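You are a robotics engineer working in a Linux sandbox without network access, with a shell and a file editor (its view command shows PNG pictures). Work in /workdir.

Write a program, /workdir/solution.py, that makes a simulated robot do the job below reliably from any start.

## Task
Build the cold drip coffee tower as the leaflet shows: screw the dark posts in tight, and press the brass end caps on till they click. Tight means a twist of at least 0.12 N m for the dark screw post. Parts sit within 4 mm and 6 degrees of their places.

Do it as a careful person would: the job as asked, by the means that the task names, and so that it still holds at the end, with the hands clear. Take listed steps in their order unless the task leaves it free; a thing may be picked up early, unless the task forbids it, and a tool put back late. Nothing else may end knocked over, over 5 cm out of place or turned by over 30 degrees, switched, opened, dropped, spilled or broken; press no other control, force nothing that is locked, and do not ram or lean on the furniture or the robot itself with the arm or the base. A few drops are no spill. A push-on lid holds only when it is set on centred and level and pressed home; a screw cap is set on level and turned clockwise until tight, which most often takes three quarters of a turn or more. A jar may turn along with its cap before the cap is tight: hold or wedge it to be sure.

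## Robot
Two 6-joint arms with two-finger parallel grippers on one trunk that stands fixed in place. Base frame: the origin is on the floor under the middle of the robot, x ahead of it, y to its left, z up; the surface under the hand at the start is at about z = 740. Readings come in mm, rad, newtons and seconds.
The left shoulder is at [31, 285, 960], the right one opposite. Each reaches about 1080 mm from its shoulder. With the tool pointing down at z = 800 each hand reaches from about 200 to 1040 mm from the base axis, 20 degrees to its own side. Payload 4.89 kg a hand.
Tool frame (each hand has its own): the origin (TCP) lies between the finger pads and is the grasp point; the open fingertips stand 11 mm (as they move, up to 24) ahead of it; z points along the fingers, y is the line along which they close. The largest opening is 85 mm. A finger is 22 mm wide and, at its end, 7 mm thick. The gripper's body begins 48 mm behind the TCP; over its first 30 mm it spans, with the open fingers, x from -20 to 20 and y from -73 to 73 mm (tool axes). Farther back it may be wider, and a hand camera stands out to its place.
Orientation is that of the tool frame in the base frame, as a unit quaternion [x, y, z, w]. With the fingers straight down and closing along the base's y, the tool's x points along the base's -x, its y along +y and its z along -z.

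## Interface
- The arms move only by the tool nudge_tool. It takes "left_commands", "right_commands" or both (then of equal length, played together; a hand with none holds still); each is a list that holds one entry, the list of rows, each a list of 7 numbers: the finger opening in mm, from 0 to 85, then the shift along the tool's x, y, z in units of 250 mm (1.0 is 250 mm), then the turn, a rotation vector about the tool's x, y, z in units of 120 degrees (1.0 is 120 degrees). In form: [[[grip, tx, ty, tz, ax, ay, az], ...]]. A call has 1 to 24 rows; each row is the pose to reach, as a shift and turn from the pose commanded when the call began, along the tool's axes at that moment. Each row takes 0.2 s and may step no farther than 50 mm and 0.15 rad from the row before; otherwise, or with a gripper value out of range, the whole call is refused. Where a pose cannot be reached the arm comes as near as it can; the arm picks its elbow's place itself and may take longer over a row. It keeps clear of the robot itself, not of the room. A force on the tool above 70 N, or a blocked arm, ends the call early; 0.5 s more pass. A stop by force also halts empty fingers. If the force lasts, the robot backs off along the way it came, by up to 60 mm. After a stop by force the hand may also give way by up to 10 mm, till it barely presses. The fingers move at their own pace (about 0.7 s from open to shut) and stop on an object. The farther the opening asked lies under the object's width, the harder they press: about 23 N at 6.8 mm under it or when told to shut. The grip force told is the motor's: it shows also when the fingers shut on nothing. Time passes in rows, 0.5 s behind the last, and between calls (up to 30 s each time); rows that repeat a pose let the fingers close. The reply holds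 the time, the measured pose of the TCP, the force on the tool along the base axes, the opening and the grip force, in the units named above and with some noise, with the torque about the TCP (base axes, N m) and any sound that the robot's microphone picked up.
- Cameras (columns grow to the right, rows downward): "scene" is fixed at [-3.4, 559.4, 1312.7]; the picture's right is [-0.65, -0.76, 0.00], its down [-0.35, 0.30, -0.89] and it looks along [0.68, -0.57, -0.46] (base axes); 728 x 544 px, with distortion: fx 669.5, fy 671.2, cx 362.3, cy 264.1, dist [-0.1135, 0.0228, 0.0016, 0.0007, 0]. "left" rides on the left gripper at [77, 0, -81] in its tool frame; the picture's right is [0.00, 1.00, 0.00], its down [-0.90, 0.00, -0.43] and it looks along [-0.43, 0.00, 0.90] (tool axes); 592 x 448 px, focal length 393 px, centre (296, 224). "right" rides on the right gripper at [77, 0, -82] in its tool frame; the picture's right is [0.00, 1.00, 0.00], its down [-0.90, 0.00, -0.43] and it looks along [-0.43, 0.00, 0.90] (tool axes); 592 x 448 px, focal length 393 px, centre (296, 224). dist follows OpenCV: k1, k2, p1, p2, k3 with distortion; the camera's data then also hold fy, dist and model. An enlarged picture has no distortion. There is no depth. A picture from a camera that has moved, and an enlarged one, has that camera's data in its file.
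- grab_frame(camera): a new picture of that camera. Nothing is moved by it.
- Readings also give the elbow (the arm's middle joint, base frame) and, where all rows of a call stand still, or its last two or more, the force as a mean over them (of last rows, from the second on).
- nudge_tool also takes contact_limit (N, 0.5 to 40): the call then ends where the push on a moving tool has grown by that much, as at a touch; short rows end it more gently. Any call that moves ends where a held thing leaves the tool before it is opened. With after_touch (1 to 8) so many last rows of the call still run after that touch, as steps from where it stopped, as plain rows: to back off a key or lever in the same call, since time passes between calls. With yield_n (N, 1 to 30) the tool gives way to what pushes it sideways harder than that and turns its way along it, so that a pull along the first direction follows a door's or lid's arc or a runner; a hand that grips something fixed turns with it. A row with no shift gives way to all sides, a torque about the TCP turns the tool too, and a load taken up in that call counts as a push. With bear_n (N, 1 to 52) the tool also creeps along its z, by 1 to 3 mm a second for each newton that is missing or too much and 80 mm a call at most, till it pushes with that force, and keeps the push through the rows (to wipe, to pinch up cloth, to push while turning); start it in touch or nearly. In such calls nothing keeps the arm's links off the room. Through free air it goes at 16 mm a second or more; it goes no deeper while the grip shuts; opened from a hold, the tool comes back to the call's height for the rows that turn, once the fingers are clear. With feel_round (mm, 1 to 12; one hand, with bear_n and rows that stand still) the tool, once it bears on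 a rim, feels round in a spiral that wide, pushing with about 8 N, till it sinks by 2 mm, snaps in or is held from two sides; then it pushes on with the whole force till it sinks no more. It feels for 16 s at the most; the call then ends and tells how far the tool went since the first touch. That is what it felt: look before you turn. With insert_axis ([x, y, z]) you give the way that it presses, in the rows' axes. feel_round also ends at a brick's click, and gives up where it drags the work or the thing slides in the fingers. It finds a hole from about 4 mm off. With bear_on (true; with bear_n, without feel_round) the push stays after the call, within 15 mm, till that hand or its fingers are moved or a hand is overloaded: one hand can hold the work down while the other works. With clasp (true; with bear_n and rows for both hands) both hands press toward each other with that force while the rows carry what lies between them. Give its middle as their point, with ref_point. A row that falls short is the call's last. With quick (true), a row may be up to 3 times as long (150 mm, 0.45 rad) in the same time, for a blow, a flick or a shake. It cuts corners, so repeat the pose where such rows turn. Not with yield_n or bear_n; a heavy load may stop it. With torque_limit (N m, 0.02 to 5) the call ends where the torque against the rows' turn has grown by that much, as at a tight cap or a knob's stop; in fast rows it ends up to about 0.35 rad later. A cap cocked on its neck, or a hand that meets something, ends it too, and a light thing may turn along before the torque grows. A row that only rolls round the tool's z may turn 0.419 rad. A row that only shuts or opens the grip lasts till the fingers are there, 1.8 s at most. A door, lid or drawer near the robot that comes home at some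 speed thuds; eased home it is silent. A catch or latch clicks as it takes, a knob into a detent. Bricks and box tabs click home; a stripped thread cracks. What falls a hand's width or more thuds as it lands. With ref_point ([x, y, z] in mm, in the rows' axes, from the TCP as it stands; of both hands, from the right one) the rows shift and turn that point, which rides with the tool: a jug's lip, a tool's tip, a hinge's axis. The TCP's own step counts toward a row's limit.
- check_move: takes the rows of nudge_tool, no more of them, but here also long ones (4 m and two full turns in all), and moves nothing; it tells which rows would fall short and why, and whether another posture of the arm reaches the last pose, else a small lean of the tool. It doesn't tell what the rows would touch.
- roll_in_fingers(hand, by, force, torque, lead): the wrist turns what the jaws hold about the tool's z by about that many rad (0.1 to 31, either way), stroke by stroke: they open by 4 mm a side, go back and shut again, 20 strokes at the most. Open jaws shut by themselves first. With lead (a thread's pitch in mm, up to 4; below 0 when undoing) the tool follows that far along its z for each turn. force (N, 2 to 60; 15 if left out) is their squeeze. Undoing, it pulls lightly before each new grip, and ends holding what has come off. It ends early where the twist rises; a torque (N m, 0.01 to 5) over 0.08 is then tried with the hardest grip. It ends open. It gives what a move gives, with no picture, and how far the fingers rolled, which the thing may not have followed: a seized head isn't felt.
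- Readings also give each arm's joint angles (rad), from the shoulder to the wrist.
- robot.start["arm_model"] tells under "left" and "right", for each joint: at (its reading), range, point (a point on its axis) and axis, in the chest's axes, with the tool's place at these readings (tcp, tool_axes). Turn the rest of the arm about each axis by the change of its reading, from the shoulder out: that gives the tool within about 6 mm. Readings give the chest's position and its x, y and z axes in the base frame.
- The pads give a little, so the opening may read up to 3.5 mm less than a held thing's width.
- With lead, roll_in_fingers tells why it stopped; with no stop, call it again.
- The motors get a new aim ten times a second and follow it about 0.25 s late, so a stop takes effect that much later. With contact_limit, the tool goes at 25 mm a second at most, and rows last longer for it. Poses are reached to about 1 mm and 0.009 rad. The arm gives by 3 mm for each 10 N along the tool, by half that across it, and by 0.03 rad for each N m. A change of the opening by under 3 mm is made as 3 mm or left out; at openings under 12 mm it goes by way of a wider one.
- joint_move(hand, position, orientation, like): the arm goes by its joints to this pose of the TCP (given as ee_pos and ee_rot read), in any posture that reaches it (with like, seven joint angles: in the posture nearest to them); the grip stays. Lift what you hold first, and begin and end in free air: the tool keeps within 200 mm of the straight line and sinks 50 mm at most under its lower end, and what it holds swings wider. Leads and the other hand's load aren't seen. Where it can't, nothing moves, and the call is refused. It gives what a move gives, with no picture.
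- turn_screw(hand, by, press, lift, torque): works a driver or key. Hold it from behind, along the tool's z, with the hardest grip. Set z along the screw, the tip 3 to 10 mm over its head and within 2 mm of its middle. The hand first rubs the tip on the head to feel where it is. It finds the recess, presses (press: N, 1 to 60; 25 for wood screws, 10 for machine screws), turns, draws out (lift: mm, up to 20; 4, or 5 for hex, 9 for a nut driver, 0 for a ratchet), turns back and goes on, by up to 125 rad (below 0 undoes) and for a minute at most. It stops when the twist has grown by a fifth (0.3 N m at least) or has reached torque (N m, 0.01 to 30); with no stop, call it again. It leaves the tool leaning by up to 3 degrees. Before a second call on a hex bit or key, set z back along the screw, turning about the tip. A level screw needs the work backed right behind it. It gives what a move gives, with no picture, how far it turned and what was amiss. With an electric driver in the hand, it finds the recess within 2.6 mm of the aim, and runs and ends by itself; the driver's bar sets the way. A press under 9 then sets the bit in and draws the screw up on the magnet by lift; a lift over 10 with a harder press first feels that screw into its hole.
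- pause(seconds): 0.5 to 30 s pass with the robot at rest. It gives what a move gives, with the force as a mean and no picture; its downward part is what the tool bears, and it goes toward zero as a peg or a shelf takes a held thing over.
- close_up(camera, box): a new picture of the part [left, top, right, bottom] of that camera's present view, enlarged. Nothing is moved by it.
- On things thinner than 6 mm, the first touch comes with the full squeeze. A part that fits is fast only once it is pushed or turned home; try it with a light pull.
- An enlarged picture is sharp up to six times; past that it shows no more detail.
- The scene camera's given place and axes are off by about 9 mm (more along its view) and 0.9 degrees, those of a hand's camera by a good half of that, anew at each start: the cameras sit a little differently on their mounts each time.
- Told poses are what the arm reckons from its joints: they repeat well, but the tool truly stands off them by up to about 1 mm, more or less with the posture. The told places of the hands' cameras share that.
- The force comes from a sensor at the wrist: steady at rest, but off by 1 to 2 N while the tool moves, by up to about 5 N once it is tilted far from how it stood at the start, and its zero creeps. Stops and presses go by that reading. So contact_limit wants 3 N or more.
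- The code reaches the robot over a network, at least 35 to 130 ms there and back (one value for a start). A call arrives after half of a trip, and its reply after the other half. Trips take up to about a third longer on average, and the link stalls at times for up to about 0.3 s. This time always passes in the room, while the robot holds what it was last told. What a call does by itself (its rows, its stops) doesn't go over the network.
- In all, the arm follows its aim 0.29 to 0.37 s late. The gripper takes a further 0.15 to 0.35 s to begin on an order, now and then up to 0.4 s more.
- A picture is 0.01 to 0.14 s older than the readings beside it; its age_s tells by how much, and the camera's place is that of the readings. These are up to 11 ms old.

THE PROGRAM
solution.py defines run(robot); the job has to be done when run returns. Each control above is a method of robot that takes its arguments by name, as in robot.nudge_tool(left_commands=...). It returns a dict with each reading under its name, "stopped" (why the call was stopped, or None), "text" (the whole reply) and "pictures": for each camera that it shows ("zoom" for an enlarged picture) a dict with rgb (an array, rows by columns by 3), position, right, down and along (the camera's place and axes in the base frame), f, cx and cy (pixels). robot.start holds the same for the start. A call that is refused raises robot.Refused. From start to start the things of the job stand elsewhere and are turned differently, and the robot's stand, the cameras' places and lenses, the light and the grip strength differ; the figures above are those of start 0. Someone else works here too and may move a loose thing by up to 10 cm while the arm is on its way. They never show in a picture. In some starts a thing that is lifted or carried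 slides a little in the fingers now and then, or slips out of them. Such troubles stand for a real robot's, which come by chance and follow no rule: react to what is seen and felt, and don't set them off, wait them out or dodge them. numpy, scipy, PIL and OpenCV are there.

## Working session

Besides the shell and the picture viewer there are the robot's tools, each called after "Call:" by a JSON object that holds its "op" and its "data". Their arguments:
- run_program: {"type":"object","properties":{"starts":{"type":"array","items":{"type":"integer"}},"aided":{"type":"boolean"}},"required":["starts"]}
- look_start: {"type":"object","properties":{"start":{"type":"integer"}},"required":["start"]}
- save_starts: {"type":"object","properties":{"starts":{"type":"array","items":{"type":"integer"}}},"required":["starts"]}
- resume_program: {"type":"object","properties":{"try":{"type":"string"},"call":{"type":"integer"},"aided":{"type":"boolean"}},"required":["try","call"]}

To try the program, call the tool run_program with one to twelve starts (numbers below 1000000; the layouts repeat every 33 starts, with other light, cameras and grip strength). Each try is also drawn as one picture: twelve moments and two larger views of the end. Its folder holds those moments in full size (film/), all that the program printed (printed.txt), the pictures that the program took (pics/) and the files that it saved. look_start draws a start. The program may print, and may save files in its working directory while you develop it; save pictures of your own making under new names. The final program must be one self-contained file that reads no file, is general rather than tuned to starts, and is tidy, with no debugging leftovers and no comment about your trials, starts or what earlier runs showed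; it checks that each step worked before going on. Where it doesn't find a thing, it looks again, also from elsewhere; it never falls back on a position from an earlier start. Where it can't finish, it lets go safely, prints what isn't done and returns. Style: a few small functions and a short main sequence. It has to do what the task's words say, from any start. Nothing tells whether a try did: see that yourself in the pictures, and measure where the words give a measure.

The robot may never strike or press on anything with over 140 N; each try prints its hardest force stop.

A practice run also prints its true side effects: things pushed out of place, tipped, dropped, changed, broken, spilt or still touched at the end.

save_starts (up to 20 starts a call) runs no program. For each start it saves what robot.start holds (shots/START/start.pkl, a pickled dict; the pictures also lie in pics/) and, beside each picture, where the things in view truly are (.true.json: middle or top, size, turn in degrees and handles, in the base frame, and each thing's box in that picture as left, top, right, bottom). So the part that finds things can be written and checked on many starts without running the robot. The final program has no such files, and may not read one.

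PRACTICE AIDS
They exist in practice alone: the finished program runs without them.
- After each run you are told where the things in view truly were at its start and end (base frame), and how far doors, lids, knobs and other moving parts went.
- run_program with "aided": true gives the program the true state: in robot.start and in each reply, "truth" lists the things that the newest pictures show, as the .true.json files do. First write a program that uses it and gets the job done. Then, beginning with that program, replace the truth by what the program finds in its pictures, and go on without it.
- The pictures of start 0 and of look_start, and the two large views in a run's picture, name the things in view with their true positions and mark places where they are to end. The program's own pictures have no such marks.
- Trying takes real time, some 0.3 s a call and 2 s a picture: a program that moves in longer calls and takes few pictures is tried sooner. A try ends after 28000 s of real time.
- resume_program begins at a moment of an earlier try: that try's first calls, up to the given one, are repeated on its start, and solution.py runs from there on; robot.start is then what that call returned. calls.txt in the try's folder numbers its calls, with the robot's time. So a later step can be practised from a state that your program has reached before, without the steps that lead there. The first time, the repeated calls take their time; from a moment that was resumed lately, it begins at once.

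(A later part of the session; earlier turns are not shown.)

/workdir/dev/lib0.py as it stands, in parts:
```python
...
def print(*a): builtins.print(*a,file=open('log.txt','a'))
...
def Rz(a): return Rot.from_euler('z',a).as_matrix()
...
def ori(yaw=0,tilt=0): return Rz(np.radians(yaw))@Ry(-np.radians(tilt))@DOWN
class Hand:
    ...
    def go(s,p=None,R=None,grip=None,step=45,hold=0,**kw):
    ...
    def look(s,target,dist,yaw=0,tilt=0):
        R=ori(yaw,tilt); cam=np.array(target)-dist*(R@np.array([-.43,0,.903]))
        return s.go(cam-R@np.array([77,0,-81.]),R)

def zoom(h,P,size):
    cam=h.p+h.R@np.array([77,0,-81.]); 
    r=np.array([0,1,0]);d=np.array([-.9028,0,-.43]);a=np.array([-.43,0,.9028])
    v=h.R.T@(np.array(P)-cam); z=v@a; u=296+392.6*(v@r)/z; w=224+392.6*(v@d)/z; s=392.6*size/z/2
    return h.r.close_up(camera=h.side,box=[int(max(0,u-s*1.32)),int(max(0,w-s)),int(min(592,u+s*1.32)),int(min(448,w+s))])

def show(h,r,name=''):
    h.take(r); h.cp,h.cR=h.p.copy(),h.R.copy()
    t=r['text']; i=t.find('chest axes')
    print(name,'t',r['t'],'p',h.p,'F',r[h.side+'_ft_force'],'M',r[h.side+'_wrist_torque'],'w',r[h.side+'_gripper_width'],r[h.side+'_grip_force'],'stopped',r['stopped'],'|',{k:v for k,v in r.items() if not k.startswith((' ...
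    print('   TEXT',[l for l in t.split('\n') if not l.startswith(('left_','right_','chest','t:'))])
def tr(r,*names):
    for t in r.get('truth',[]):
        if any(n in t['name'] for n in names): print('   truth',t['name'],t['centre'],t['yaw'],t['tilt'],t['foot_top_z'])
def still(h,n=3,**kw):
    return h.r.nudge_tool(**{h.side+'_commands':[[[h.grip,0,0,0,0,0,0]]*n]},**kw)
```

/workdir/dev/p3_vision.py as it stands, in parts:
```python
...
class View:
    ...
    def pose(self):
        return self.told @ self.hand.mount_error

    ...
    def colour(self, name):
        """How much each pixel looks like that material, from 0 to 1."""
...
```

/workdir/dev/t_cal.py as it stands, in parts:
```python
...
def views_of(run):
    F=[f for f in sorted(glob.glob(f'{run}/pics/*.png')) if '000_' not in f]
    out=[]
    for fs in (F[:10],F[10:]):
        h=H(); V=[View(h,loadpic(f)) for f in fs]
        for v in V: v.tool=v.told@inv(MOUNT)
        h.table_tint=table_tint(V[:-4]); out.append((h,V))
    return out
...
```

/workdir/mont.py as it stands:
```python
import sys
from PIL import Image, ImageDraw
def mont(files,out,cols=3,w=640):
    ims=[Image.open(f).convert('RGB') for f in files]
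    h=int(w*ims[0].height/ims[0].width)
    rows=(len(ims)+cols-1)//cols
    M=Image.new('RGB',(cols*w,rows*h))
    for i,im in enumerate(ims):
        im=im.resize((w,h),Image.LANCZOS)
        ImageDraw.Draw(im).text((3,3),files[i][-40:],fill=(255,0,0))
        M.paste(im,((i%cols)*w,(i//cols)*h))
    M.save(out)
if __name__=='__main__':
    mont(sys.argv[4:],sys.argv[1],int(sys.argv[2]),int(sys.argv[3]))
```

```bash
cd /workdir; cut -c1-420 runs/008_start4/log.txt; python mont.py pics/m.png 4 440 $(ls runs/008_start4/pics/*.png | grep -v 000_)
```

```text
[array([496.99154535,  -3.01353027, 760.        ]), array([577.88300951,  36.43987294, 760.        ]), array([ 560.11699049, -132.43987294,  760.        ]), array([641.00845465, -92.98646973, 760.        ])]
left go 6 rows 0.5s t 1.9 err [-0.3  0.5  0. ] [ 0.   -0.11 -0.11] F [0.3, 1.1, -0.2] w 36.4 0.1 None
left go 5 rows 1.4s t 8.3 err [-0.1  0.2  0.2] [ 0.   -0.11  0.  ] F [0.8, 0.5, 0.3] w 36.4 0.0 None
left go 2 rows 1.0s t 10.1 err [-0.1  0.2  0.3] [-0.11 -0.11  0.  ] F [0.8, 0.5, 0.5] w 22.0 33.2 None
grip t 10.1 p [756.9 189.2 864.3] F [0.8, 0.5, 0.5] M [-0.08, 0.1, 0.02] w 22.0 33.2 stopped None | {"left joints allow a turn about the tool's z of": [3.142, -2.793]}
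   TEXT ["left joints allow a turn about the tool's z of: [3.142, -2.793]"]
left go 6 rows 0.8s t 12.1 err [ 0.1 -0.1 -0.6] [0.11 0.   0.  ] F [0.6, 0.0, -1.2] w 22.0 33.7 None
lifted t 13.2 p [ 757.1  188.9 1029.3] F [0.8, 0.2, -1.4] M [-0.01, 0.11, 0.01] w 22.0 33.9 stopped None | {}
   TEXT []
left go 5 rows 0.6s t 14.9 err [-0.1 -0.2  0.6] [-0.11 -0.   -0.  ] F [1.1, 0.7, -0.7] w 22.0 34.3 None
right go 16 rows 1.7s t 18.8 err [-2.1 -4.9 20.9] [-6.26  5.47 -5.22] F [-2.3, -1.7, 1.0] w 85.2 0.1 stopped in row 16 (right hand): the arm was blocked (forearm on something outside); the commanded pose is now the measured one
SHORT right forearm leant on something, up to 39 N
chest position: [-0.2, 0.0, 960.0]
chest axes: [[1.0, 0.0, 0.0001], [0.0, 1.0, -0.0001], [-0.0001, 0.0001, 1.0]]
stops so far: 1
stopped in row 16 (right hand): the arm was blocked (forearm on something outside); the commanded pose is now the measured one
   truth dark screw post [640.0, 60.0, 987.0] -91.0 0 [918.0, 1056.0]
   truth dark screw post [755.0, 133.0, 821.0] -91.0 0 [752.0, 890.0]
right go 15 rows 0.6s t 20.5 err [  37.   219.2 -162.2] [ 67.51 -68.32  57.11] F [-2.6, -0.9, 1.2] w 85.2 0.0 None
SHORT  can't take that pose from this posture; short by 8.0 mm and 0.052 rad)
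right joints allow a turn about the tool's z of: [4.014, -3.491]
the right forearm leant on something, up to 10 N
chest position: [-0.1, 0.0, 960.0]
chest axes: [[1.0, 0.0, 0.0], [0.0, 1.0, 0.0], [0.0, 0.0, 1.0]]
stops so far: 1
left go 3 rows 0.9s t 21.9 err [-0.1  0.2  1.5] [-0.11 -0.   -0.  ] F [0.5, 0.1, -0.9] w 22.0 33.4 None
left go 4 rows 0.8s t 23.4 err [0.3 0.3 0.5] [0. 0. 0.] F [0.3, -0.2, -0.4] w 22.0 33.7 None
right go 5 rows 0.4s t 24.5 err [58.3 23.2 56.8] [ 31.22   5.17 -10.1 ] F [-2.1, -1.1, 1.2] w 85.2 0.1 None
SHORT hed as far as the arm can: row 1 (row 1: the arm can't take that pose from this posture; short by 16.0 mm and 0.105 rad)
right joints allow a turn about the tool's z of: [4.363, -2.967]
chest position: [-0.1, 0.0, 960.0]
chest axes: [[1.0, 0.0, 0.0], [0.0, 1.0, 0.0], [0.0, 0.0, 1.0]]
stops so far: 1
feel t 30.0 p [576.8  37.2 871.6] F [1.4, -0.8, 0.5] M [0.11, 0.29, -0.01] w 22.0 34.1 stopped stopped in row 3 (left hand): it sank and bears again, or is held from two sides; the commanded pose is now the measured one | {"left joints allow a turn about the tool's z of": [3.491, -2.618], 'the left tool went since the first touch': [-1.2, 0.9, 0.0], 'stops so far': 1, 'stopped in row 3 (left hand)': 'it sank and bear
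   TEXT ["left joints allow a turn about the tool's z of: [3.491, -2.618]", 'the left tool went since the first touch: [-1.2, 0.9, 0.0]', 'stops so far: 1', 'stopped in row 3 (left hand): it sank and bears again, or is held from two sides; the commanded pose is now the measured one']
   truth drip tower base [569.0, -47.0, 750.0] 117.0 0 [740.0, 760.0]
   truth dark screw post [577.0, 37.0, 829.0] -92.0 0 [760.0, 898.0]
   truth dark screw post [755.0, 133.0, 821.0] -91.0 0 [752.0, 890.0]
roll t 39.0 p [576.9  37.3 871.2] F [0.5, 0.2, 0.2] M [-0.03, 0.06, -0.01] w 32.4 0.1 stopped None | {'stops so far': 1, 'fingers rolled': 3.002, 'strokes': 2}
   TEXT ['stops so far: 1', 'fingers rolled: 3.002', 'strokes: 2']
   truth drip tower base [569.0, -47.0, 750.0] 117.0 0 [740.0, 760.0]
   truth dark screw post [577.0, 37.0, 828.0] 96.0 0 [759.0, 897.0]
   truth dark screw post [755.0, 133.0, 821.0] -91.0 0 [752.0, 890.0]
roll t 102.5 p [576.2  37.1 870. ] F [0.7, 1.1, -0.5] M [-0.15, 0.11, 0.0] w 32.4 0.1 stopped None | {'stops so far': 1, 'fingers rolled': 15.708, 'strokes': 6}
   TEXT ['stops so far: 1', 'fingers rolled: 15.708', 'strokes: 6']
   truth drip tower base [569.0, -47.0, 750.0] 117.0 0 [740.0, 760.0]
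   truth dark screw post [577.0, 37.0, 825.0] -85.0 0 [756.0, 894.0]
   truth dark screw post [755.0, 133.0, 821.0] -91.0 0 [752.0, 890.0]
left go 2 rows 0.5s t 104.3 err [0. 0. 0.] [0. 0. 0.] F [0.6, 1.1, -0.6] w 50.4 0.1 None
left go 2 rows 0.4s t 105.5 err [-0.5  0.6 -0.4] [ 0.01 -0.11  0.  ] F [0.1, 0.9, -1.2] w 50.4 0.1 None
```

View /workdir/pics/m.png

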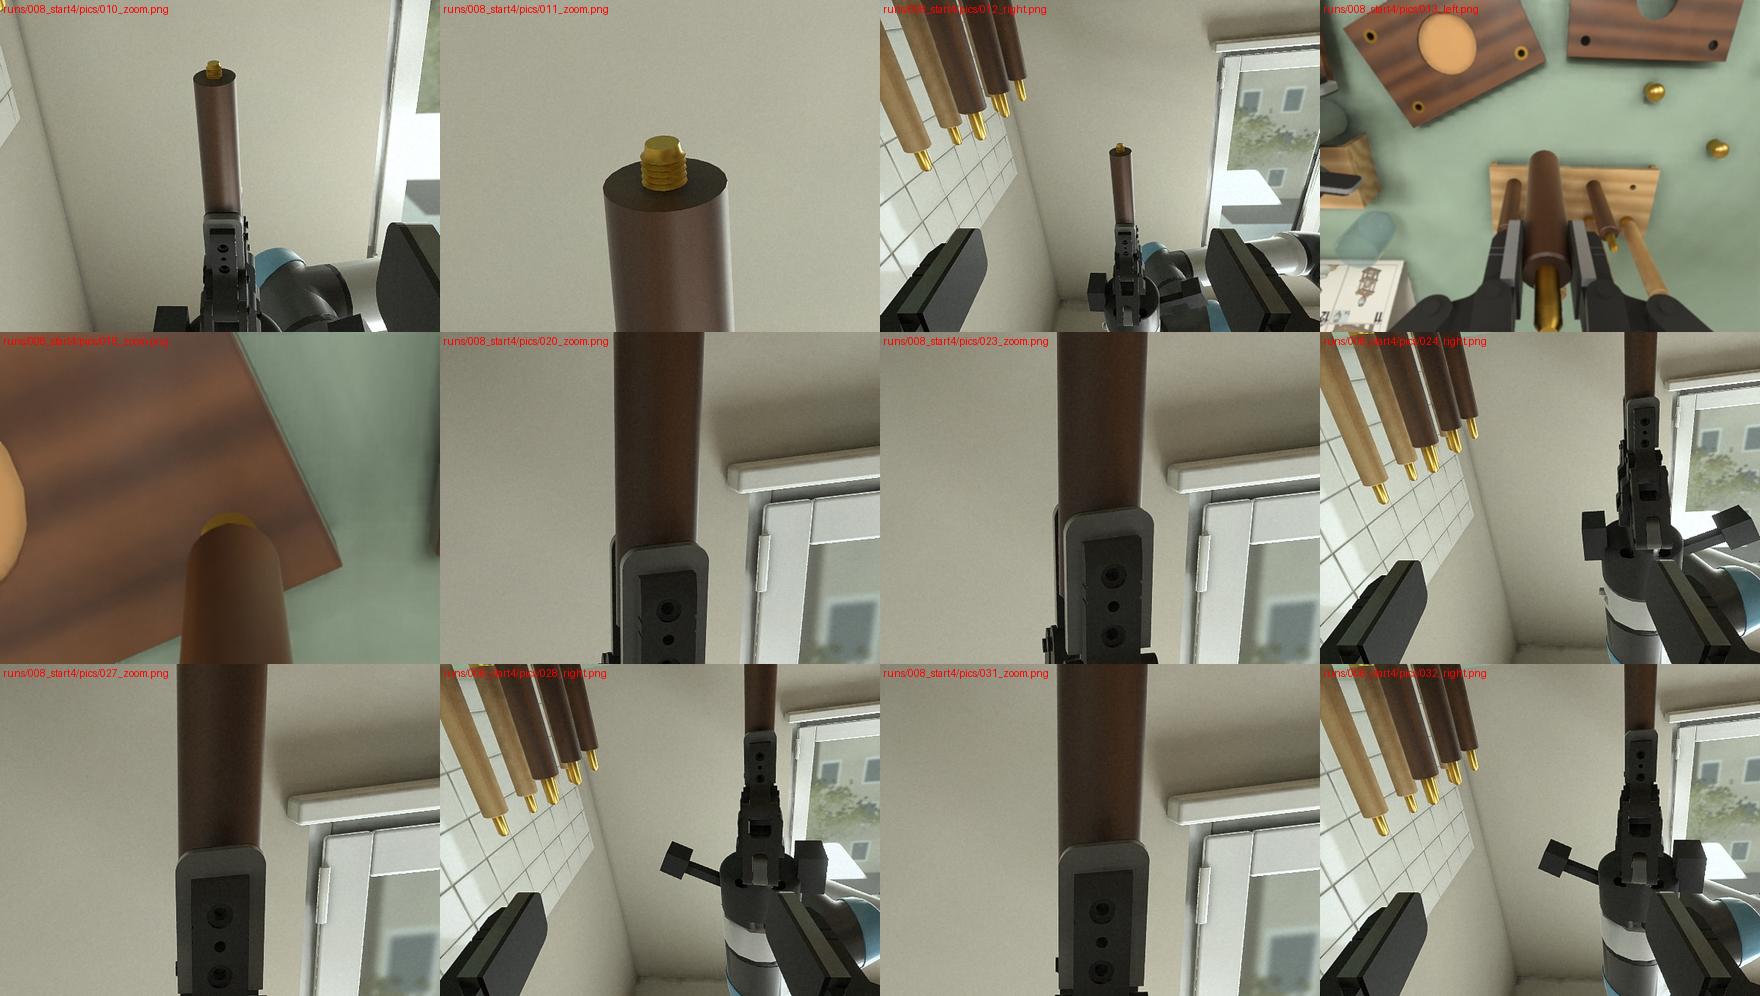

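```bash
cd /workdir; cat > solution.py <<'E'
exec(open('/workdir/dev/lib0.py').read())
def run(robot):
    L,R=Hand(robot,'left'),Hand(robot,'right')
    b=np.array([569,-48,760.]); Q=Rz(np.radians(116))
    S=[b+Q@[x,y,0] for x,y in ((72,45),(72,-45),(-72,45),(-72,-45))]
    R.go([600,-420,1100],ori())
    def T(): tr(robot.grab_frame(camera='left'),'dark','base')
    for k,(P,s,off) in enumerate((([757,189],S[1],[0,0,0]),([755,133],S[3],[2.5,0,0]))):
        L.go([*P,1030],ori(0),grip=36,hold=2)
        L.go([*P,864],hold=1)
        L.go(grip=0,hold=1)
        L.go([*P,1070],hold=1)
        L.go(s+[0,0,300]); L.go(s+off+[0,0,112+8],hold=2)
        show(L,still(L,3,bear_n=8),'bear'); T()
        show(L,still(L,3,bear_n=10,feel_round=4),'feel'); T()
        if k==0:
            for i in range(4):
                t=time.time(); r=robot.roll_in_fingers(hand='left',by=31,force=15,lead=1.25,torque=0.2); show(L,r,'roll %.1fs'%(time.time()-t)); T()
                if r['stopped']: break
        else:
            for i in range(10):
                t=time.time()
                L.grip=32; L.go(hold=1); 
                a=L.last["left joints allow a turn about the tool's z of"]; a=min(a)+0.2
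                n=int(np.ceil(-a/0.41))
                show(L,robot.nudge_tool(left_commands=[[[32,0,0,0,0,0,a*j/n/np.radians(120)] for j in [*range(1,n+1),n]]]),'back')
                L.grip=0; still(L,1)
                n=14
                r=robot.nudge_tool(left_commands=[[[0,0,0,1.25*j*.4/6.28/250,0,0,.4*j/np.radians(120)] for j in [*range(1,n+1),n]]],torque_limit=0.2); show(L,r,'turn %.1fs'%(time.time()-t)); T()
                if r['stopped']: show(L,robot.pause(seconds=0.5),'pause'); break
        L.grip=50; L.go(hold=1); L.go(L.p+[0,0,160]); show(L,robot.pause(seconds=0.5),'free'); T()
E
```

```text
(no output)
```

Call:
{"op": "run_program", "data": {"starts": [4], "aided": true}}

```text
start 4: the program ran to its end; ended at 308 s after 76 calls; force stops 0; side effects: none; picture: runs/009_start4/film.png
truly, at the start (base frame, mm): drip tower base middle [569.0, -48.0, 750.0], turned 116.0 degrees; pale long post middle [817.0, 188.0, 838.0], turned -91.0 degrees; pale long post middle [815.0, 132.0, 838.0], turned -91.0 degrees; pale long post middle [814.0, 76.0, 838.0], turned -91.0 degrees; pale long post middle [812.0, 20.0, 838.0], turned -91.0 degrees; tower plate middle [522.0, 182.0, 759.0], turned -92.0 degrees; tower plate middle [540.0, -270.0, 759.0], turned -90.0 degrees; coffee carafe middle [650.0, -509.0, 778.0], turned -135.0 degrees; glass funnel middle [816.0, -182.0, 783.0], turned 14.0 degrees; coffee basket middle [641.0, -222.0, 775.0], turned 179.0 degrees; drip screen middle [517.0, -400.0, 751.0], turned 12.0 degrees; water globe middle [836.0, -344.0, 803.0], turned 164.0 degrees; globe lid middle [542.0, -489.0, 757.0], turned 146.0 degrees; dark screw post middle [757.0, 189.0, 821.0], turned -91.0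 degrees; brass end cap middle [624.0, 200.0, 752.0], turned -126.0 degrees; dark screw post middle [755.0, 133.0, 821.0], turned -91.0 degrees
truly, at the end (base frame, mm): drip tower base middle [570.0, -49.0, 750.0], turned 116.0 degrees; pale long post middle [817.0, 188.0, 838.0], turned -91.0 degrees; pale long post middle [815.0, 132.0, 838.0], turned -91.0 degrees; pale long post middle [814.0, 76.0, 838.0], turned -91.0 degrees; pale long post middle [812.0, 20.0, 838.0], turned -91.0 degrees; tower plate middle [522.0, 182.0, 759.0], turned -92.0 degrees; tower plate middle [540.0, -270.0, 759.0], turned -90.0 degrees; coffee carafe middle [650.0, -509.0, 778.0], turned -135.0 degrees; glass funnel middle [816.0, -182.0, 783.0], turned 14.0 degrees; coffee basket middle [641.0, -222.0, 775.0], turned 179.0 degrees; drip screen middle [517.0, -400.0, 751.0], turned 12.0 degrees; water globe middle [836.0, -344.0, 803.0], turned 164.0 degrees; globe lid middle [542.0, -489.0, 757.0], turned 146.0 degrees; dark screw post middle [578.0, 36.0, 821.0], turned -84.0 degrees; brass end cap middle [624.0, 200.0, 752.0], turned -126.0 degrees; dark screw post middle [643.0, -93.0, 821.0], turned 103.0 degrees
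```

```bash
cd /workdir; grep -v '^left go' runs/009_start4/log.txt | grep -v 'TEXT' | sed "s/left joints allow a turn about the tool's z of/J6/; s/the commanded pose is now the measured one//g" | grep -v '821.0' | cut -c1-330
```

```text
right go 5 rows 0.4s t 1.8 err [-0.6 -0.3 -0.2] [ 0.23 -0.11 -0.  ] F [-0.2, 0.2, -0.3] w 85.2 0.1 None
bear t 14.2 p [578.   36.4 871.5] F [-0.1, 0.4, 3.5] M [-0.09, 0.16, 0.01] w 22.0 33.7 stopped None | {"J6": [3.491, -2.618]}
   truth drip tower base [569.0, -48.0, 750.0] 116.0 0 [740.0, 760.0]
   truth dark screw post [578.0, 37.0, 829.0] -91.0 0 [760.0, 898.0]
feel t 19.8 p [577.7  36.4 871.5] F [0.5, 0.5, 0.9] M [-0.06, -0.06, 0.01] w 22.0 33.9 stopped stopped in row 3 (left hand): it sank and bears again, or is held from two sides;  | {"J6": [3.491, -2.618], 'the left tool went since the first touch': [-0.3, 0.0, 0.0], 'stopped in row 3 (left hand)': 'it sank and bears again, or is 
   truth drip tower base [569.0, -48.0, 750.0] 116.0 0 [740.0, 760.0]
   truth dark screw post [578.0, 37.0, 829.0] -91.0 0 [760.0, 898.0]
roll 16.8s t 86.0 p [577.5  36.6 868.6] F [0.2, 0.8, -0.5] M [-0.12, 0.03, 0.01] w 32.4 0.2 stopped None | {'fingers rolled': 18.85, 'strokes': 7}
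   truth drip tower base [569.0, -48.0, 750.0] 116.0 0 [740.0, 760.0]
   truth dark screw post [578.0, 37.0, 825.0] -91.0 0 [756.0, 894.0]
roll 20.8s t 149.4 p [577.4  36.3 865.7] F [0.7, 0.7, -0.4] M [-0.1, 0.1, 0.02] w 32.4 0.1 stopped None | {'fingers rolled': 15.708, 'strokes': 6}
   truth drip tower base [569.0, -48.0, 750.0] 116.0 0 [740.0, 760.0]
   truth dark screw post [578.0, 37.0, 822.0] 88.0 0 [753.0, 891.0]
roll 13.7s t 184.3 p [577.4  36.4 865.4] F [0.1, -0.2, -1.0] M [0.05, 0.0, -0.01] w 33.2 0.1 stopped the twist at the wrist rose to the torque asked for | {'fingers rolled': 3.246, 'strokes': 4}
   truth drip tower base [569.0, -48.0, 750.0] 116.0 0 [740.0, 760.0]
free t 188.6 p [ 577.4   36.6 1024.7] F [0.2, 0.3, -1.1] M [-0.06, 0.01, 0.0] w 50.0 0.0 stopped None | {}
   truth drip tower base [569.0, -48.0, 750.0] 116.0 0 [740.0, 760.0]
bear t 201.7 p [644.3 -93.2 872.7] F [-0.3, 0.6, 4.8] M [0.02, 0.1, 0.02] w 22.0 33.8 stopped None | {"J6": [3.491, -2.443]}
   truth drip tower base [569.0, -48.0, 750.0] 116.0 0 [740.0, 760.0]
   truth dark screw post [645.0, -93.0, 829.0] -91.0 0 [760.0, 898.0]
feel t 218.8 p [644.3 -93.8 871.4] F [-0.2, 2.0, 7.7] M [0.06, 0.08, 0.03] w 22.0 34.0 stopped None | {"J6": [3.491, -2.443], 'the left tool went since the first touch': [0.1, -0.7, -1.6]}
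   truth drip tower base [569.0, -48.0, 750.0] 116.0 0 [740.0, 760.0]
   truth dark screw post [645.0, -93.0, 829.0] -93.0 1 [760.0, 898.0]
back t 223.0 p [644.1 -93.9 867.1] F [0.9, 0.5, -0.1] M [-0.06, 0.1, 0.01] w 31.6 0.3 stopped None | {"J6": [5.76, -0.175]}
turn 4.1s t 228.1 p [640.3 -93.  866.4] F [-11.7, 5.8, 2.8] M [0.01, 0.13, 0.03] w 21.6 33.8 stopped None | {"J6": [0.175, -5.76]}
   truth drip tower base [569.0, -48.0, 750.0] 116.0 0 [740.0, 760.0]
   truth dark screw post [641.0, -93.0, 828.0] -55.0 0 [759.0, 897.0]
back t 234.1 p [644.2 -93.8 866.2] F [1.2, 0.3, -0.2] M [-0.04, 0.16, 0.0] w 32.0 0.0 stopped None | {"J6": [5.76, -0.175]}
turn 4.2s t 239.2 p [644.  -93.6 865.3] F [2.2, 2.3, -0.6] M [0.02, 0.0, 0.01] w 22.0 33.6 stopped None | {"J6": [0.175, -5.76]}
   truth drip tower base [570.0, -48.0, 750.0] 116.0 0 [740.0, 760.0]
   truth dark screw post [642.0, -93.0, 827.0] -15.0 0 [758.0, 896.0]
back t 244.6 p [643.9 -93.9 865.3] F [0.6, 0.7, -0.8] M [-0.09, 0.08, 0.01] w 31.6 0.0 stopped None | {"J6": [5.76, -0.349]}
turn 4.0s t 249.7 p [643.8 -93.8 864.1] F [-2.1, 2.7, -0.6] M [-0.1, 0.06, 0.03] w 21.2 33.9 stopped None | {"J6": [0.175, -5.934]}
   truth drip tower base [570.0, -48.0, 750.0] 116.0 0 [740.0, 760.0]
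   truth dark screw post [642.0, -93.0, 826.0] 26.0 0 [757.0, 895.0]
back t 255.1 p [644.6 -94.1 863.9] F [0.3, 0.9, -0.8] M [-0.13, 0.02, 0.0] w 32.0 0.0 stopped None | {"J6": [5.76, -0.175]}
turn 4.2s t 260.2 p [644.5 -93.6 862.9] F [3.0, 2.9, -0.5] M [0.06, 0.1, 0.02] w 21.2 33.6 stopped None | {"J6": [0.175, -5.76]}
   truth drip tower base [570.0, -48.0, 750.0] 116.0 0 [740.0, 760.0]
   truth dark screw post [642.0, -93.0, 825.0] 65.0 0 [756.0, 894.0]
back t 265.6 p [644.3 -94.5 862.9] F [0.9, 0.6, -0.5] M [-0.08, 0.12, 0.01] w 32.0 0.1 stopped None | {"J6": [5.76, -0.175]}
turn 4.2s t 270.7 p [644.5 -93.6 861.9] F [1.8, 2.9, -0.5] M [-0.08, 0.1, 0.02] w 22.0 34.1 stopped None | {"J6": [0.175, -5.76]}
   truth drip tower base [570.0, -48.0, 750.0] 116.0 0 [740.0, 760.0]
   truth dark screw post [643.0, -93.0, 824.0] 105.0 0 [755.0, 893.0]
back t 276.1 p [644.5 -94.3 861.9] F [0.5, 0.8, 0.2] M [-0.09, 0.07, 0.0] w 32.4 0.0 stopped None | {"J6": [5.76, -0.175]}
turn 4.0s t 281.4 p [644.  -93.4 860.9] F [-2.3, 3.8, -0.1] M [-0.17, 0.07, 0.0] w 21.6 34.1 stopped None | {"J6": [0.175, -5.76]}
   truth drip tower base [570.0, -49.0, 750.0] 116.0 0 [740.0, 760.0]
   truth dark screw post [643.0, -93.0, 823.0] 148.0 0 [754.0, 892.0]
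back t 287.2 p [644.1 -93.5 861.2] F [0.0, 0.7, -0.7] M [-0.1, 0.0, 0.0] w 32.0 0.0 stopped None | {"J6": [5.76, -0.175]}
turn 5.1s t 292.6 p [644.3 -93.5 860. ] F [-2.9, 3.3, 1.6] M [-0.09, 0.06, 0.03] w 21.6 33.9 stopped None | {"J6": [0.175, -5.934]}
   truth drip tower base [570.0, -49.0, 750.0] 116.0 0 [740.0, 760.0]
back t 298.2 p [644.7 -94.1 859.5] F [1.3, 0.2, -0.7] M [-0.02, 0.15, 0.01] w 32.4 0.2 stopped None | {"J6": [5.934, -0.175]}
turn 3.2s t 301.4 p [643.3 -92.9 859.4] F [5.4, 3.5, 0.0] M [0.01, -0.11, -0.04] w 21.2 33.6 stopped stopped in row 7 (left hand): the torque grew by the amount asked;  | {"J6": [4.014, -1.92], 'stopped in row 7 (left hand)': 'the torque grew by the amount asked; '}
   truth drip tower base [570.0, -49.0, 750.0] 116.0 0 [740.0, 760.0]
pause t 302.6 p [643.3 -92.8 859.4] F [5.0, 3.4, -0.6] M [-0.04, 0.03, -0.12] w 21.2 34.2 stopped None | {}
free t 307.4 p [ 642.6  -94.4 1018.8] F [0.3, 0.2, -1.0] M [-0.02, 0.03, 0.0] w 50.0 0.2 stopped None | {}
   truth drip tower base [570.0, -49.0, 750.0] 116.0 0 [740.0, 760.0]
```

```bash
cd /workdir
cat > /tmp/caps.py <<'E'
exec(open('dev/t_cal.py').read().split("if __name__")[0])
for h,V in views_of('runs/007_start103'):
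  for v in V[:-4]:
    m=(v.colour('brass')>0.5).astype(np.uint8); n,lab,st,c=cv2.connectedComponentsWithStats(m)
    out=[]
    for i in range(1,n):
        if st[i,4]>150:
            d=v.pose[:3,:3]@np.r_[(c[i]-v.centre)/v.f,1]; p=v.pose[:3,3]+d*(753-v.pose[2,3])/d[2]; out.append((p[:2].round().tolist(),int(st[i,4])))
    print(out)
E
python /tmp/caps.py
```

```text
[([520.0, -412.0], 873), ([759.0, -796.0], 526)]
[([500.0, -8.0], 165), ([521.0, -405.0], 859), ([816.0, 15.0], 157)]
[([501.0, -9.0], 151), ([521.0, -400.0], 916), ([626.0, 189.0], 262), ([844.0, 57.0], 186), ([849.0, 209.0], 257), ([848.0, 281.0], 207), ([963.0, 69.0], 171), ([966.0, 313.0], 188)]
[([769.0, 59.0], 257), ([771.0, 136.0], 345), ([772.0, 211.0], 377), ([862.0, 71.0], 229), ([864.0, 155.0], 269), ([866.0, 237.0], 301)]
[]
[([888.0, -805.0], 358)]
[([515.0, 348.0], 237), ([584.0, 343.0], 209), ([623.0, 193.0], 219), ([701.0, 294.0], 195), ([849.0, -38.0], 266), ([973.0, 93.0], 185)]
[([494.0, -11.0], 161), ([515.0, 350.0], 304), ([584.0, 345.0], 258), ([624.0, 196.0], 182), ([701.0, 297.0], 212), ([844.0, -18.0], 170), ([848.0, 59.0], 201), ([851.0, 136.0], 214), ([850.0, 213.0], 179), ([966.0, -33.0], 171), ([969.0, 52.0], 157), ([971.0, 137.0], 167), ([973.0, 221.0], 180)]
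[([698.0, 298.0], 410), ([761.0, -21.0], 213), ([764.0, 57.0], 176), ([767.0, 137.0], 162), ([768.0, 216.0], 196), ([858.0, -35.0], 228), ([860.0, 51.0], 190), ([862.0, 137.0], 186), ([864.0, 223.0], 209)]
[([698.0, 294.0], 333), ([765.0, 41.0], 235), ([767.0, 112.0], 349), ([810.0, 65.0], 171), ([814.0, 123.0], 206), ([864.0, 87.0], 293)]
```

```bash
cd /workdir; cat > solution.py <<'E'
exec(open('/workdir/dev/lib0.py').read())
def run(robot):
    L,R=Hand(robot,'left'),Hand(robot,'right')
    b=np.array([569,-48,760.]); Q=Rz(np.radians(116.3))
    S=[b+Q@[x,y,0] for x,y in ((72,45),(72,-45),(-72,45),(-72,-45))]
    R.go([600,-420,1100],ori())
    for k,(P,s) in enumerate((([757,189],S[1]),([755,133],S[3]),([754,77],S[0]),([752.5,21],S[2]))):
        L.go([*L.p[:2],1070]);L.go([*P,1030],ori(0),grip=36,hold=2)
        L.go([*P,864],hold=1)
        L.go(grip=0,hold=1)
        L.go([*P,1070],hold=1)
        L.go(s+[0,0,300]); L.go(s+[0,0,112+8],hold=2)
        show(L,still(L,3,bear_n=6),'bear')
        for i in range(4):
            t=time.time(); r=robot.roll_in_fingers(hand='left',by=31,force=15,lead=1.25,torque=(0.3,0.25,0.2,0.2)[k]); show(L,r,'roll %.1fs'%(time.time()-t))
            if r['stopped']: break
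        L.grip=50; L.go(hold=1); L.go(L.p+[0,0,160]); tr(robot.grab_frame(camera='left'),'dark','base')
    L.go([600,300,1100],ori()); robot.pause(seconds=0.5)
E
```

```text
(no output)
```

Call:
{"op": "run_program", "data": {"starts": [4], "aided": true}}

```text
start 4: the program ran to its end; ended at 713 s after 59 calls; force stops 0; side effects: none; picture: runs/010_start4/film.png
truly, at the start (base frame, mm): drip tower base middle [569.0, -48.0, 750.0], turned 116.0 degrees; pale long post middle [817.0, 188.0, 838.0], turned -91.0 degrees; pale long post middle [815.0, 132.0, 838.0], turned -91.0 degrees; pale long post middle [814.0, 76.0, 838.0], turned -91.0 degrees; pale long post middle [812.0, 20.0, 838.0], turned -91.0 degrees; tower plate middle [522.0, 182.0, 759.0], turned -92.0 degrees; tower plate middle [540.0, -270.0, 759.0], turned -90.0 degrees; coffee carafe middle [650.0, -509.0, 778.0], turned -135.0 degrees; glass funnel middle [816.0, -182.0, 783.0], turned 14.0 degrees; coffee basket middle [641.0, -222.0, 775.0], turned 179.0 degrees; drip screen middle [517.0, -400.0, 751.0], turned 12.0 degrees; water globe middle [836.0, -344.0, 803.0], turned 164.0 degrees; globe lid middle [542.0, -489.0, 757.0], turned 146.0 degrees; dark screw post middle [757.0, 189.0, 821.0], turned -91.0 degrees; brass end cap middle [624.0, 200.0, 752.0], turned -126.0 degrees; dark screw post middle [755.0, 133.0, 821.0], turned -91.0 degrees
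truly, at the end (base frame, mm): drip tower base middle [569.0, -48.0, 750.0], turned 116.0 degrees; pale long post middle [817.0, 188.0, 838.0], turned -91.0 degrees; pale long post middle [815.0, 132.0, 838.0], turned -91.0 degrees; pale long post middle [814.0, 76.0, 838.0], turned -91.0 degrees; pale long post middle [812.0, 20.0, 838.0], turned -91.0 degrees; tower plate middle [522.0, 182.0, 759.0], turned -92.0 degrees; tower plate middle [540.0, -270.0, 759.0], turned -90.0 degrees; coffee carafe middle [650.0, -509.0, 778.0], turned -135.0 degrees; glass funnel middle [816.0, -182.0, 783.0], turned 14.0 degrees; coffee basket middle [641.0, -222.0, 775.0], turned 179.0 degrees; drip screen middle [517.0, -400.0, 751.0], turned 12.0 degrees; water globe middle [836.0, -344.0, 803.0], turned 164.0 degrees; globe lid middle [542.0, -489.0, 757.0], turned 146.0 degrees; dark screw post middle [577.0, 36.0, 821.0], turned 98.0 degrees; dark screw post middle [641.0, -93.0, 821.0], turned -89.0 degrees; brass end cap middle [517.0, 353.0, 752.0], turned 58.0 degrees
```

```bash
cd /workdir; cat > lg.sh <<'E'
grep -v '^left go\|^right go' $1/log.txt | grep -v 'TEXT' | sed "s/\(left\|right\) joints allow a turn about the tool's z of/J6/; s/the commanded pose is now the measured one//g; s/\"J6\": \[[^]]*\],* *//" | cut -c1-${2:-260}
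E
sh lg.sh runs/010_start4; tail -3 runs/010_start4/calls.txt | cut -c1-200
```

```text
bear t 15.0 p [577.   36.4 873.1] F [1.3, 0.2, -0.7] M [-0.02, 0.18, 0.0] w 22.0 34.0 stopped None | {}
roll 18.2s t 79.5 p [577.   36.3 868.8] F [0.8, 0.1, -0.3] M [-0.02, 0.12, 0.0] w 32.4 0.1 stopped None | {'fingers rolled': 18.85, 'strokes': 7}
roll 19.4s t 141.6 p [577.9  36.3 866. ] F [0.2, 0.9, -0.2] M [-0.12, 0.02, 0.0] w 32.8 0.0 stopped None | {'fingers rolled': 15.708, 'strokes': 6}
roll 12.9s t 180.1 p [577.4  36.5 865.6] F [0.6, 0.3, -0.5] M [-0.04, 0.07, 0.01] w 33.2 0.2 stopped the twist at the wrist rose to the torque asked for | {'fingers rolled': 5.882, 'strokes': 4}
   truth drip tower base [569.0, -48.0, 750.0] 116.0 0 [740.0, 760.0]
   truth dark screw post [577.0, 36.0, 821.0] 98.0 0 [752.0, 890.0]
   truth dark screw post [755.0, 133.0, 821.0] -91.0 0 [752.0, 890.0]
bear t 199.9 p [640.8 -92.8 872.1] F [-1.1, 1.1, -0.6] M [-0.07, 0.05, 0.01] w 22.0 33.9 stopped None | {}
roll 19.3s t 263.8 p [641.3 -92.4 869.6] F [0.9, 0.2, -0.3] M [-0.01, 0.12, 0.0] w 32.4 0.0 stopped None | {'fingers rolled': 18.85, 'strokes': 7}
roll 19.7s t 326.3 p [641.3 -92.9 866.9] F [0.3, 0.3, -0.9] M [-0.02, 0.02, 0.01] w 32.4 0.1 stopped None | {'fingers rolled': 15.708, 'strokes': 6}
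roll 8.7s t 351.9 p [641.3 -92.9 866.5] F [0.7, 0.5, -1.3] M [-0.04, 0.09, 0.01] w 33.2 0.1 stopped the twist at the wrist rose to the torque asked for | {'fingers rolled': 2.513, 'strokes': 3}
   truth drip tower base [569.0, -48.0, 750.0] 116.0 0 [740.0, 760.0]
   truth dark screw post [577.0, 37.0, 821.0] 98.0 0 [752.0, 890.0]
   truth dark screw post [641.0, -92.0, 821.0] -89.0 0 [752.0, 890.0]
bear t 371.5 p [496.5  -3.6 872.9] F [0.4, 0.7, -0.9] M [-0.03, 0.06, 0.01] w 22.0 33.9 stopped None | {}
roll 19.6s t 436.4 p [496.2  -3.5 869.4] F [1.0, 0.5, -0.5] M [-0.07, 0.13, 0.01] w 32.4 0.1 stopped None | {'fingers rolled': 18.85, 'strokes': 7}
roll 19.0s t 498.9 p [495.9  -3.4 866.6] F [1.9, 0.5, -1.1] M [-0.05, 0.25, 0.0] w 32.4 0.1 stopped None | {'fingers rolled': 15.708, 'strokes': 6}
roll 11.2s t 534.6 p [496.3  -3.5 865.8] F [0.6, 1.0, -1.4] M [-0.13, 0.06, 0.0] w 33.2 0.2 stopped the twist at the wrist rose to the torque asked for | {'fingers rolled': 3.944, 'strokes': 4}
   truth drip tower base [569.0, -48.0, 750.0] 116.0 0 [740.0, 760.0]
   truth dark screw post [577.0, 37.0, 821.0] 98.0 0 [752.0, 890.0]
   truth dark screw post [641.0, -92.0, 821.0] -89.0 0 [752.0, 890.0]
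bear t 551.6 p [ 560.2 -132.7  871.5] F [0.9, 1.0, -0.7] M [-0.02, 0.21, 0.0] w 21.6 34.0 stopped None | {}
roll 21.2s t 616.8 p [ 561.  -133.   868.7] F [1.0, 0.3, -0.9] M [-0.01, 0.13, 0.03] w 32.4 0.1 stopped None | {'fingers rolled': 19.024, 'strokes': 7}
roll 21.9s t 679.5 p [ 560.3 -132.6  866.1] F [1.3, 0.3, -0.6] M [-0.03, 0.17, 0.02] w 32.0 0.0 stopped None | {'fingers rolled': 15.708, 'strokes': 6}
roll 9.0s t 704.4 p [ 560.2 -132.6  865.9] F [1.4, 0.7, -0.8] M [-0.08, 0.18, 0.01] w 32.4 0.1 stopped the twist at the wrist rose to the torque asked for | {'fingers rolled': 2.217, 'strokes': 3}
   truth drip tower base [569.0, -48.0, 750.0] 116.0 0 [740.0, 760.0]
   truth dark screw post [577.0, 36.0, 821.0] 98.0 0 [752.0, 890.0]
   truth dark screw post [641.0, -93.0, 821.0] -89.0 0 [752.0, 890.0]
57 707.6 s grab_frame
58 711.5 s nudge_tool
59 712.6 s pause
```

```bash
cd /workdir; cat > solution.py <<'E'
exec(open('/workdir/dev/lib0.py').read())
def run(robot):
    L,R=Hand(robot,'left'),Hand(robot,'right')
    b=np.array([569,-48,760.]); Q=Rz(np.radians(116.2))
    S=[b+Q@[x,y,0] for x,y in ((72,45),(72,-45),(-72,45),(-72,-45))]
    L.look([640,-130,1080],330,yaw=-90,tilt=65)
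    def pick(h,P,z,opening,yaw=0,name='',up=1120):
        h.go([*h.p[:2],up]); h.go([*P,up],ori(yaw),grip=opening); h.go([*P,z+40],hold=1); h.go([*P,z],hold=1,contact_limit=8)
        h.go(grip=0,hold=1); show(h,h.last,'grip '+name)
        h.go([*P,z+30],step=15);h.go([*P,up],hold=1); show(h,robot.pause(seconds=0.5),'lifted')
    def photo(name,zc,size):
        R.go([640,-130,1080+zc],ori(90),hold=2); zoom(L,[640,-130,1080],size); tr(robot.grab_frame(camera='left'),name); robot.grab_frame(camera='right')
    def place(h,P,z,yaw,opening,name,bear=6,**kw):
        h.go([*P[:2],h.p[2]],ori(yaw)); h.go([*P[:2],z+25],hold=1); show(h,h.go([*P[:2],z-10],contact_limit=5),'touch '+name)
        show(h,still(h,8,bear_n=bear,**kw),'bear')
        h.grip=opening; h.go(hold=1); h.go(h.p+[0,0,100]); tr(robot.grab_frame(camera=h.side),name,'base')
    pick(R,[650,-509],814,80,0,'carafe'); photo('carafe',30,130); place(R,b,830,26,76,'carafe')
    # plate: finger in the hole and on the long edge
    pc=np.array([540,-270.]); pick(R,pc+[-42,0],772,58,90,'plate',up=1000); robot.grab_frame(camera='right'); tr(robot.grab_frame(camera='left'),'plate')
    place(R,b+Q@[0,42,0],882,116.2,54,'plate'); R.go([*R.p[:2],1120])
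    pick(R,[816,-182],822,80,0,'funnel'); photo('funnel',35,130); place(R,b,935,26,76,'funnel')
    pick(R,[641,-222],815,70,0,'basket'); photo('basket',35,130); place(R,b,950,26,66,'basket')
    pick(R,[517,-400],773,30,0,'screen'); photo('screen',15,70); place(R,b,975,26,24,'screen')
    R.go([600,-420,1150],ori()); L.go([600,300,1150],ori()); robot.pause(seconds=0.5)
E
```

```text
(no output)
```

Call:
{"op": "resume_program", "data": {"try": "runs/010_start4", "call": 59, "aided": true}}

```text
start 4: the program ran to its end; ended at 876 s after 98 calls; force stops 0; side effects: none; picture: runs/011_start4/film.png
truly, at the start (base frame, mm): drip tower base middle [569.0, -48.0, 750.0], turned 116.0 degrees; pale long post middle [817.0, 188.0, 838.0], turned -91.0 degrees; pale long post middle [815.0, 132.0, 838.0], turned -91.0 degrees; pale long post middle [814.0, 76.0, 838.0], turned -91.0 degrees; pale long post middle [812.0, 20.0, 838.0], turned -91.0 degrees; tower plate middle [522.0, 182.0, 759.0], turned -92.0 degrees; tower plate middle [540.0, -270.0, 759.0], turned -90.0 degrees; coffee carafe middle [650.0, -509.0, 778.0], turned -135.0 degrees; glass funnel middle [816.0, -182.0, 783.0], turned 14.0 degrees; coffee basket middle [641.0, -222.0, 775.0], turned 179.0 degrees; drip screen middle [517.0, -400.0, 751.0], turned 12.0 degrees; water globe middle [836.0, -344.0, 803.0], turned 164.0 degrees; globe lid middle [542.0, -489.0, 757.0], turned 146.0 degrees; dark screw post middle [757.0, 189.0, 821.0], turned -91.0 degrees; brass end cap middle [624.0, 200.0, 752.0], turned -126.0 degrees; dark screw post middle [755.0, 133.0, 821.0], turned -91.0 degrees
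truly, at the end (base frame, mm): drip tower base middle [569.0, -48.0, 750.0], turned 116.0 degrees; pale long post middle [817.0, 188.0, 838.0], turned -91.0 degrees; pale long post middle [815.0, 132.0, 838.0], turned -91.0 degrees; pale long post middle [814.0, 76.0, 838.0], turned -91.0 degrees; pale long post middle [812.0, 20.0, 838.0], turned -91.0 degrees; tower plate middle [522.0, 182.0, 759.0], turned -92.0 degrees; tower plate middle [569.0, -48.0, 870.0], turned -64.0 degrees; coffee carafe middle [568.0, -49.0, 794.0], turned -102.0 degrees; glass funnel middle [570.0, -48.0, 888.0], turned 40.0 degrees; coffee basket middle [571.0, -47.0, 914.0], turned -154.0 degrees; drip screen middle [571.0, -47.0, 951.0], turned 37.0 degrees; water globe middle [836.0, -344.0, 803.0], turned 164.0 degrees; globe lid middle [542.0, -489.0, 757.0], turned 146.0 degrees; dark screw post middle [577.0, 36.0, 821.0], turned 98.0 degrees; dark screw post middle [641.0, -93.0, 821.0], turned -89.0 degrees; brass end cap middle [517.0, 353.0, 752.0], turned 58.0 degrees
```

```bash
cd /workdir; ls runs | tail -1; sh lg.sh runs/011_start4 200; tail -1 runs/011_start4/calls.txt; python mont.py pics/m.png 5 380 $(ls runs/011_start4/pics/*.png | grep -v 000_ | tail -20)
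```

```text
011_start4
grip carafe t 725.8 p [ 650.6 -509.8  815.2] F [-0.5, -0.3, 3.2] M [0.05, 0.0, 0.03] w 54.8 32.8 stopped None | {}
lifted t 731.0 p [ 650.  -508.2 1119.2] F [-0.2, -0.4, -1.1] M [0.06, -0.01, 0.01] w 52.0 29.7 stopped None | {}
   truth coffee carafe [640.0, -131.0, 1068.0] -39.0 0 [1030.0, 1106.0]
touch carafe t 741.3 p [568.7 -48.6 834.9] F [0.1, -0.4, 1.0] M [0.12, -0.05, 0.04] w 52.0 29.6 stopped stopped in row 1 (right hand): the force on the tool changed by as much as was asked; the comman
bear t 743.6 p [568.6 -48.9 834.9] F [-0.6, -0.5, 5.0] M [0.07, 0.02, 0.03] w 52.0 30.2 stopped None | {}
   truth drip tower base [569.0, -48.0, 750.0] 116.0 0 [740.0, 760.0]
   truth coffee carafe [568.0, -49.0, 794.0] -102.0 0 [756.0, 832.0]
grip plate t 757.5 p [ 496.7 -270.2  770.4] F [-0.8, -0.6, 0.1] M [0.08, -0.08, 0.01] w 41.6 33.0 stopped None | {}
lifted t 761.9 p [ 497.4 -270.1  999.8] F [0.0, -0.5, -1.2] M [0.08, 0.08, 0.02] w 41.6 32.4 stopped None | {}
   truth tower plate [522.0, 182.0, 759.0] -92.0 0 [754.0, 764.0]
   truth tower plate [539.0, -270.0, 988.0] -90.0 0 [983.0, 993.0]
touch plate t 767.5 p [532.  -66.6 881.4] F [-0.5, -0.6, 1.7] M [0.01, 0.11, 0.04] w 41.6 33.0 stopped stopped in row 1 (right hand): the force on the tool changed by as much as was asked; the command
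bear t 769.9 p [532.  -66.5 881.4] F [-0.5, -0.8, 5.2] M [0.01, 0.16, 0.04] w 41.6 33.0 stopped None | {}
   truth drip tower base [569.0, -48.0, 750.0] 116.0 0 [740.0, 760.0]
   truth tower plate [522.0, 182.0, 759.0] -92.0 0 [754.0, 764.0]
   truth tower plate [569.0, -48.0, 870.0] -63.0 0 [865.0, 875.0]
grip funnel t 786.4 p [ 815.6 -182.2  819.8] F [-0.2, -0.4, 0.5] M [0.05, -0.01, 0.04] w 56.0 33.9 stopped None | {}
lifted t 791.0 p [ 815.  -180.9 1119.3] F [-0.3, -0.4, -0.6] M [0.04, -0.05, 0.02] w 56.0 33.4 stopped None | {}
   truth glass funnel [641.0, -130.0, 1078.0] 104.0 0 [1035.0, 1121.0]
touch funnel t 801.2 p [570.2 -48.3 925. ] F [-0.5, -0.9, 1.5] M [0.09, 0.0, 0.04] w 56.0 33.5 stopped None | {}
bear t 803.5 p [570.1 -48.2 925. ] F [-1.2, -0.8, 5.6] M [0.1, 0.12, 0.06] w 56.0 33.6 stopped None | {}
   truth drip tower base [569.0, -48.0, 750.0] 116.0 0 [740.0, 760.0]
   truth glass funnel [571.0, -48.0, 888.0] 40.0 0 [845.0, 931.0]
grip basket t 817.5 p [ 641.2 -222.1  812.8] F [-0.3, -0.4, 0.6] M [0.05, -0.04, 0.04] w 47.2 33.5 stopped None | {}
lifted t 822.3 p [ 640.8 -222.  1119.7] F [-0.4, -0.4, -1.3] M [0.06, -0.04, 0.0] w 47.2 33.5 stopped None | {}
   truth coffee basket [640.0, -131.0, 1077.0] -91.0 0 [1042.0, 1112.0]
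touch basket t 832.2 p [569.4 -47.9 953. ] F [-0.7, -0.8, 1.5] M [0.11, -0.01, 0.05] w 47.2 33.9 stopped stopped in row 1 (right hand): the force on the tool changed by as much as was asked; the comma
bear t 834.6 p [569.5 -47.9 952.9] F [-1.1, -1.4, 5.0] M [0.13, -0.01, 0.05] w 47.2 33.2 stopped None | {}
SHORT dth: 66.4
right_grip_force: 0.0
right_joint angles: [0.419, 0.312, 0.0, 1.445, 1.758, 1.573, -0.04]
right_elbow: [176.2, -361.0, 1364.0]
J6: [2.967, -2.967]
chest position: [-0.1, 0.0, 960.0]
chest axes: [[1.0, 0.0, 0.0], [0.0, 1.0, 0.0], [0.0, 0.0, 1.0]]
   truth drip tower base [569.0, -48.0, 750.0] 116.0 0 [740.0, 760.0]
   truth coffee basket [569.0, -48.0, 914.0] -154.0 0 [879.0, 949.0]
grip screen t 848.2 p [ 515.8 -399.6  773. ] F [-0.2, -0.1, 0.6] M [0.01, -0.03, 0.03] w 12.0 34.1 stopped None | {}
lifted t 853.2 p [ 517.1 -400.4 1119.7] F [-0.1, -0.3, -0.6] M [0.05, -0.01, 0.03] w 12.0 34.4 stopped None | {}
   truth drip screen [640.0, -128.0, 1073.0] 102.0 0 [1062.0, 1085.0]
touch screen t 863.0 p [569.6 -47.6 979.5] F [0.3, -0.3, -0.6] M [0.05, 0.06, 0.02] w 12.0 34.0 stopped stopped in row 1 (right hand): the force on the tool changed by as much as was asked; the comman
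bear t 865.4 p [569.6 -47.7 972. ] F [0.2, -0.3, 5.3] M [0.03, 0.01, 0.04] w 12.0 33.4 stopped None | {}
   truth drip tower base [569.0, -48.0, 750.0] 116.0 0 [740.0, 760.0]
   truth drip screen [571.0, -47.0, 951.0] 37.0 0 [939.0, 962.0]
157 876.0 s pause
```

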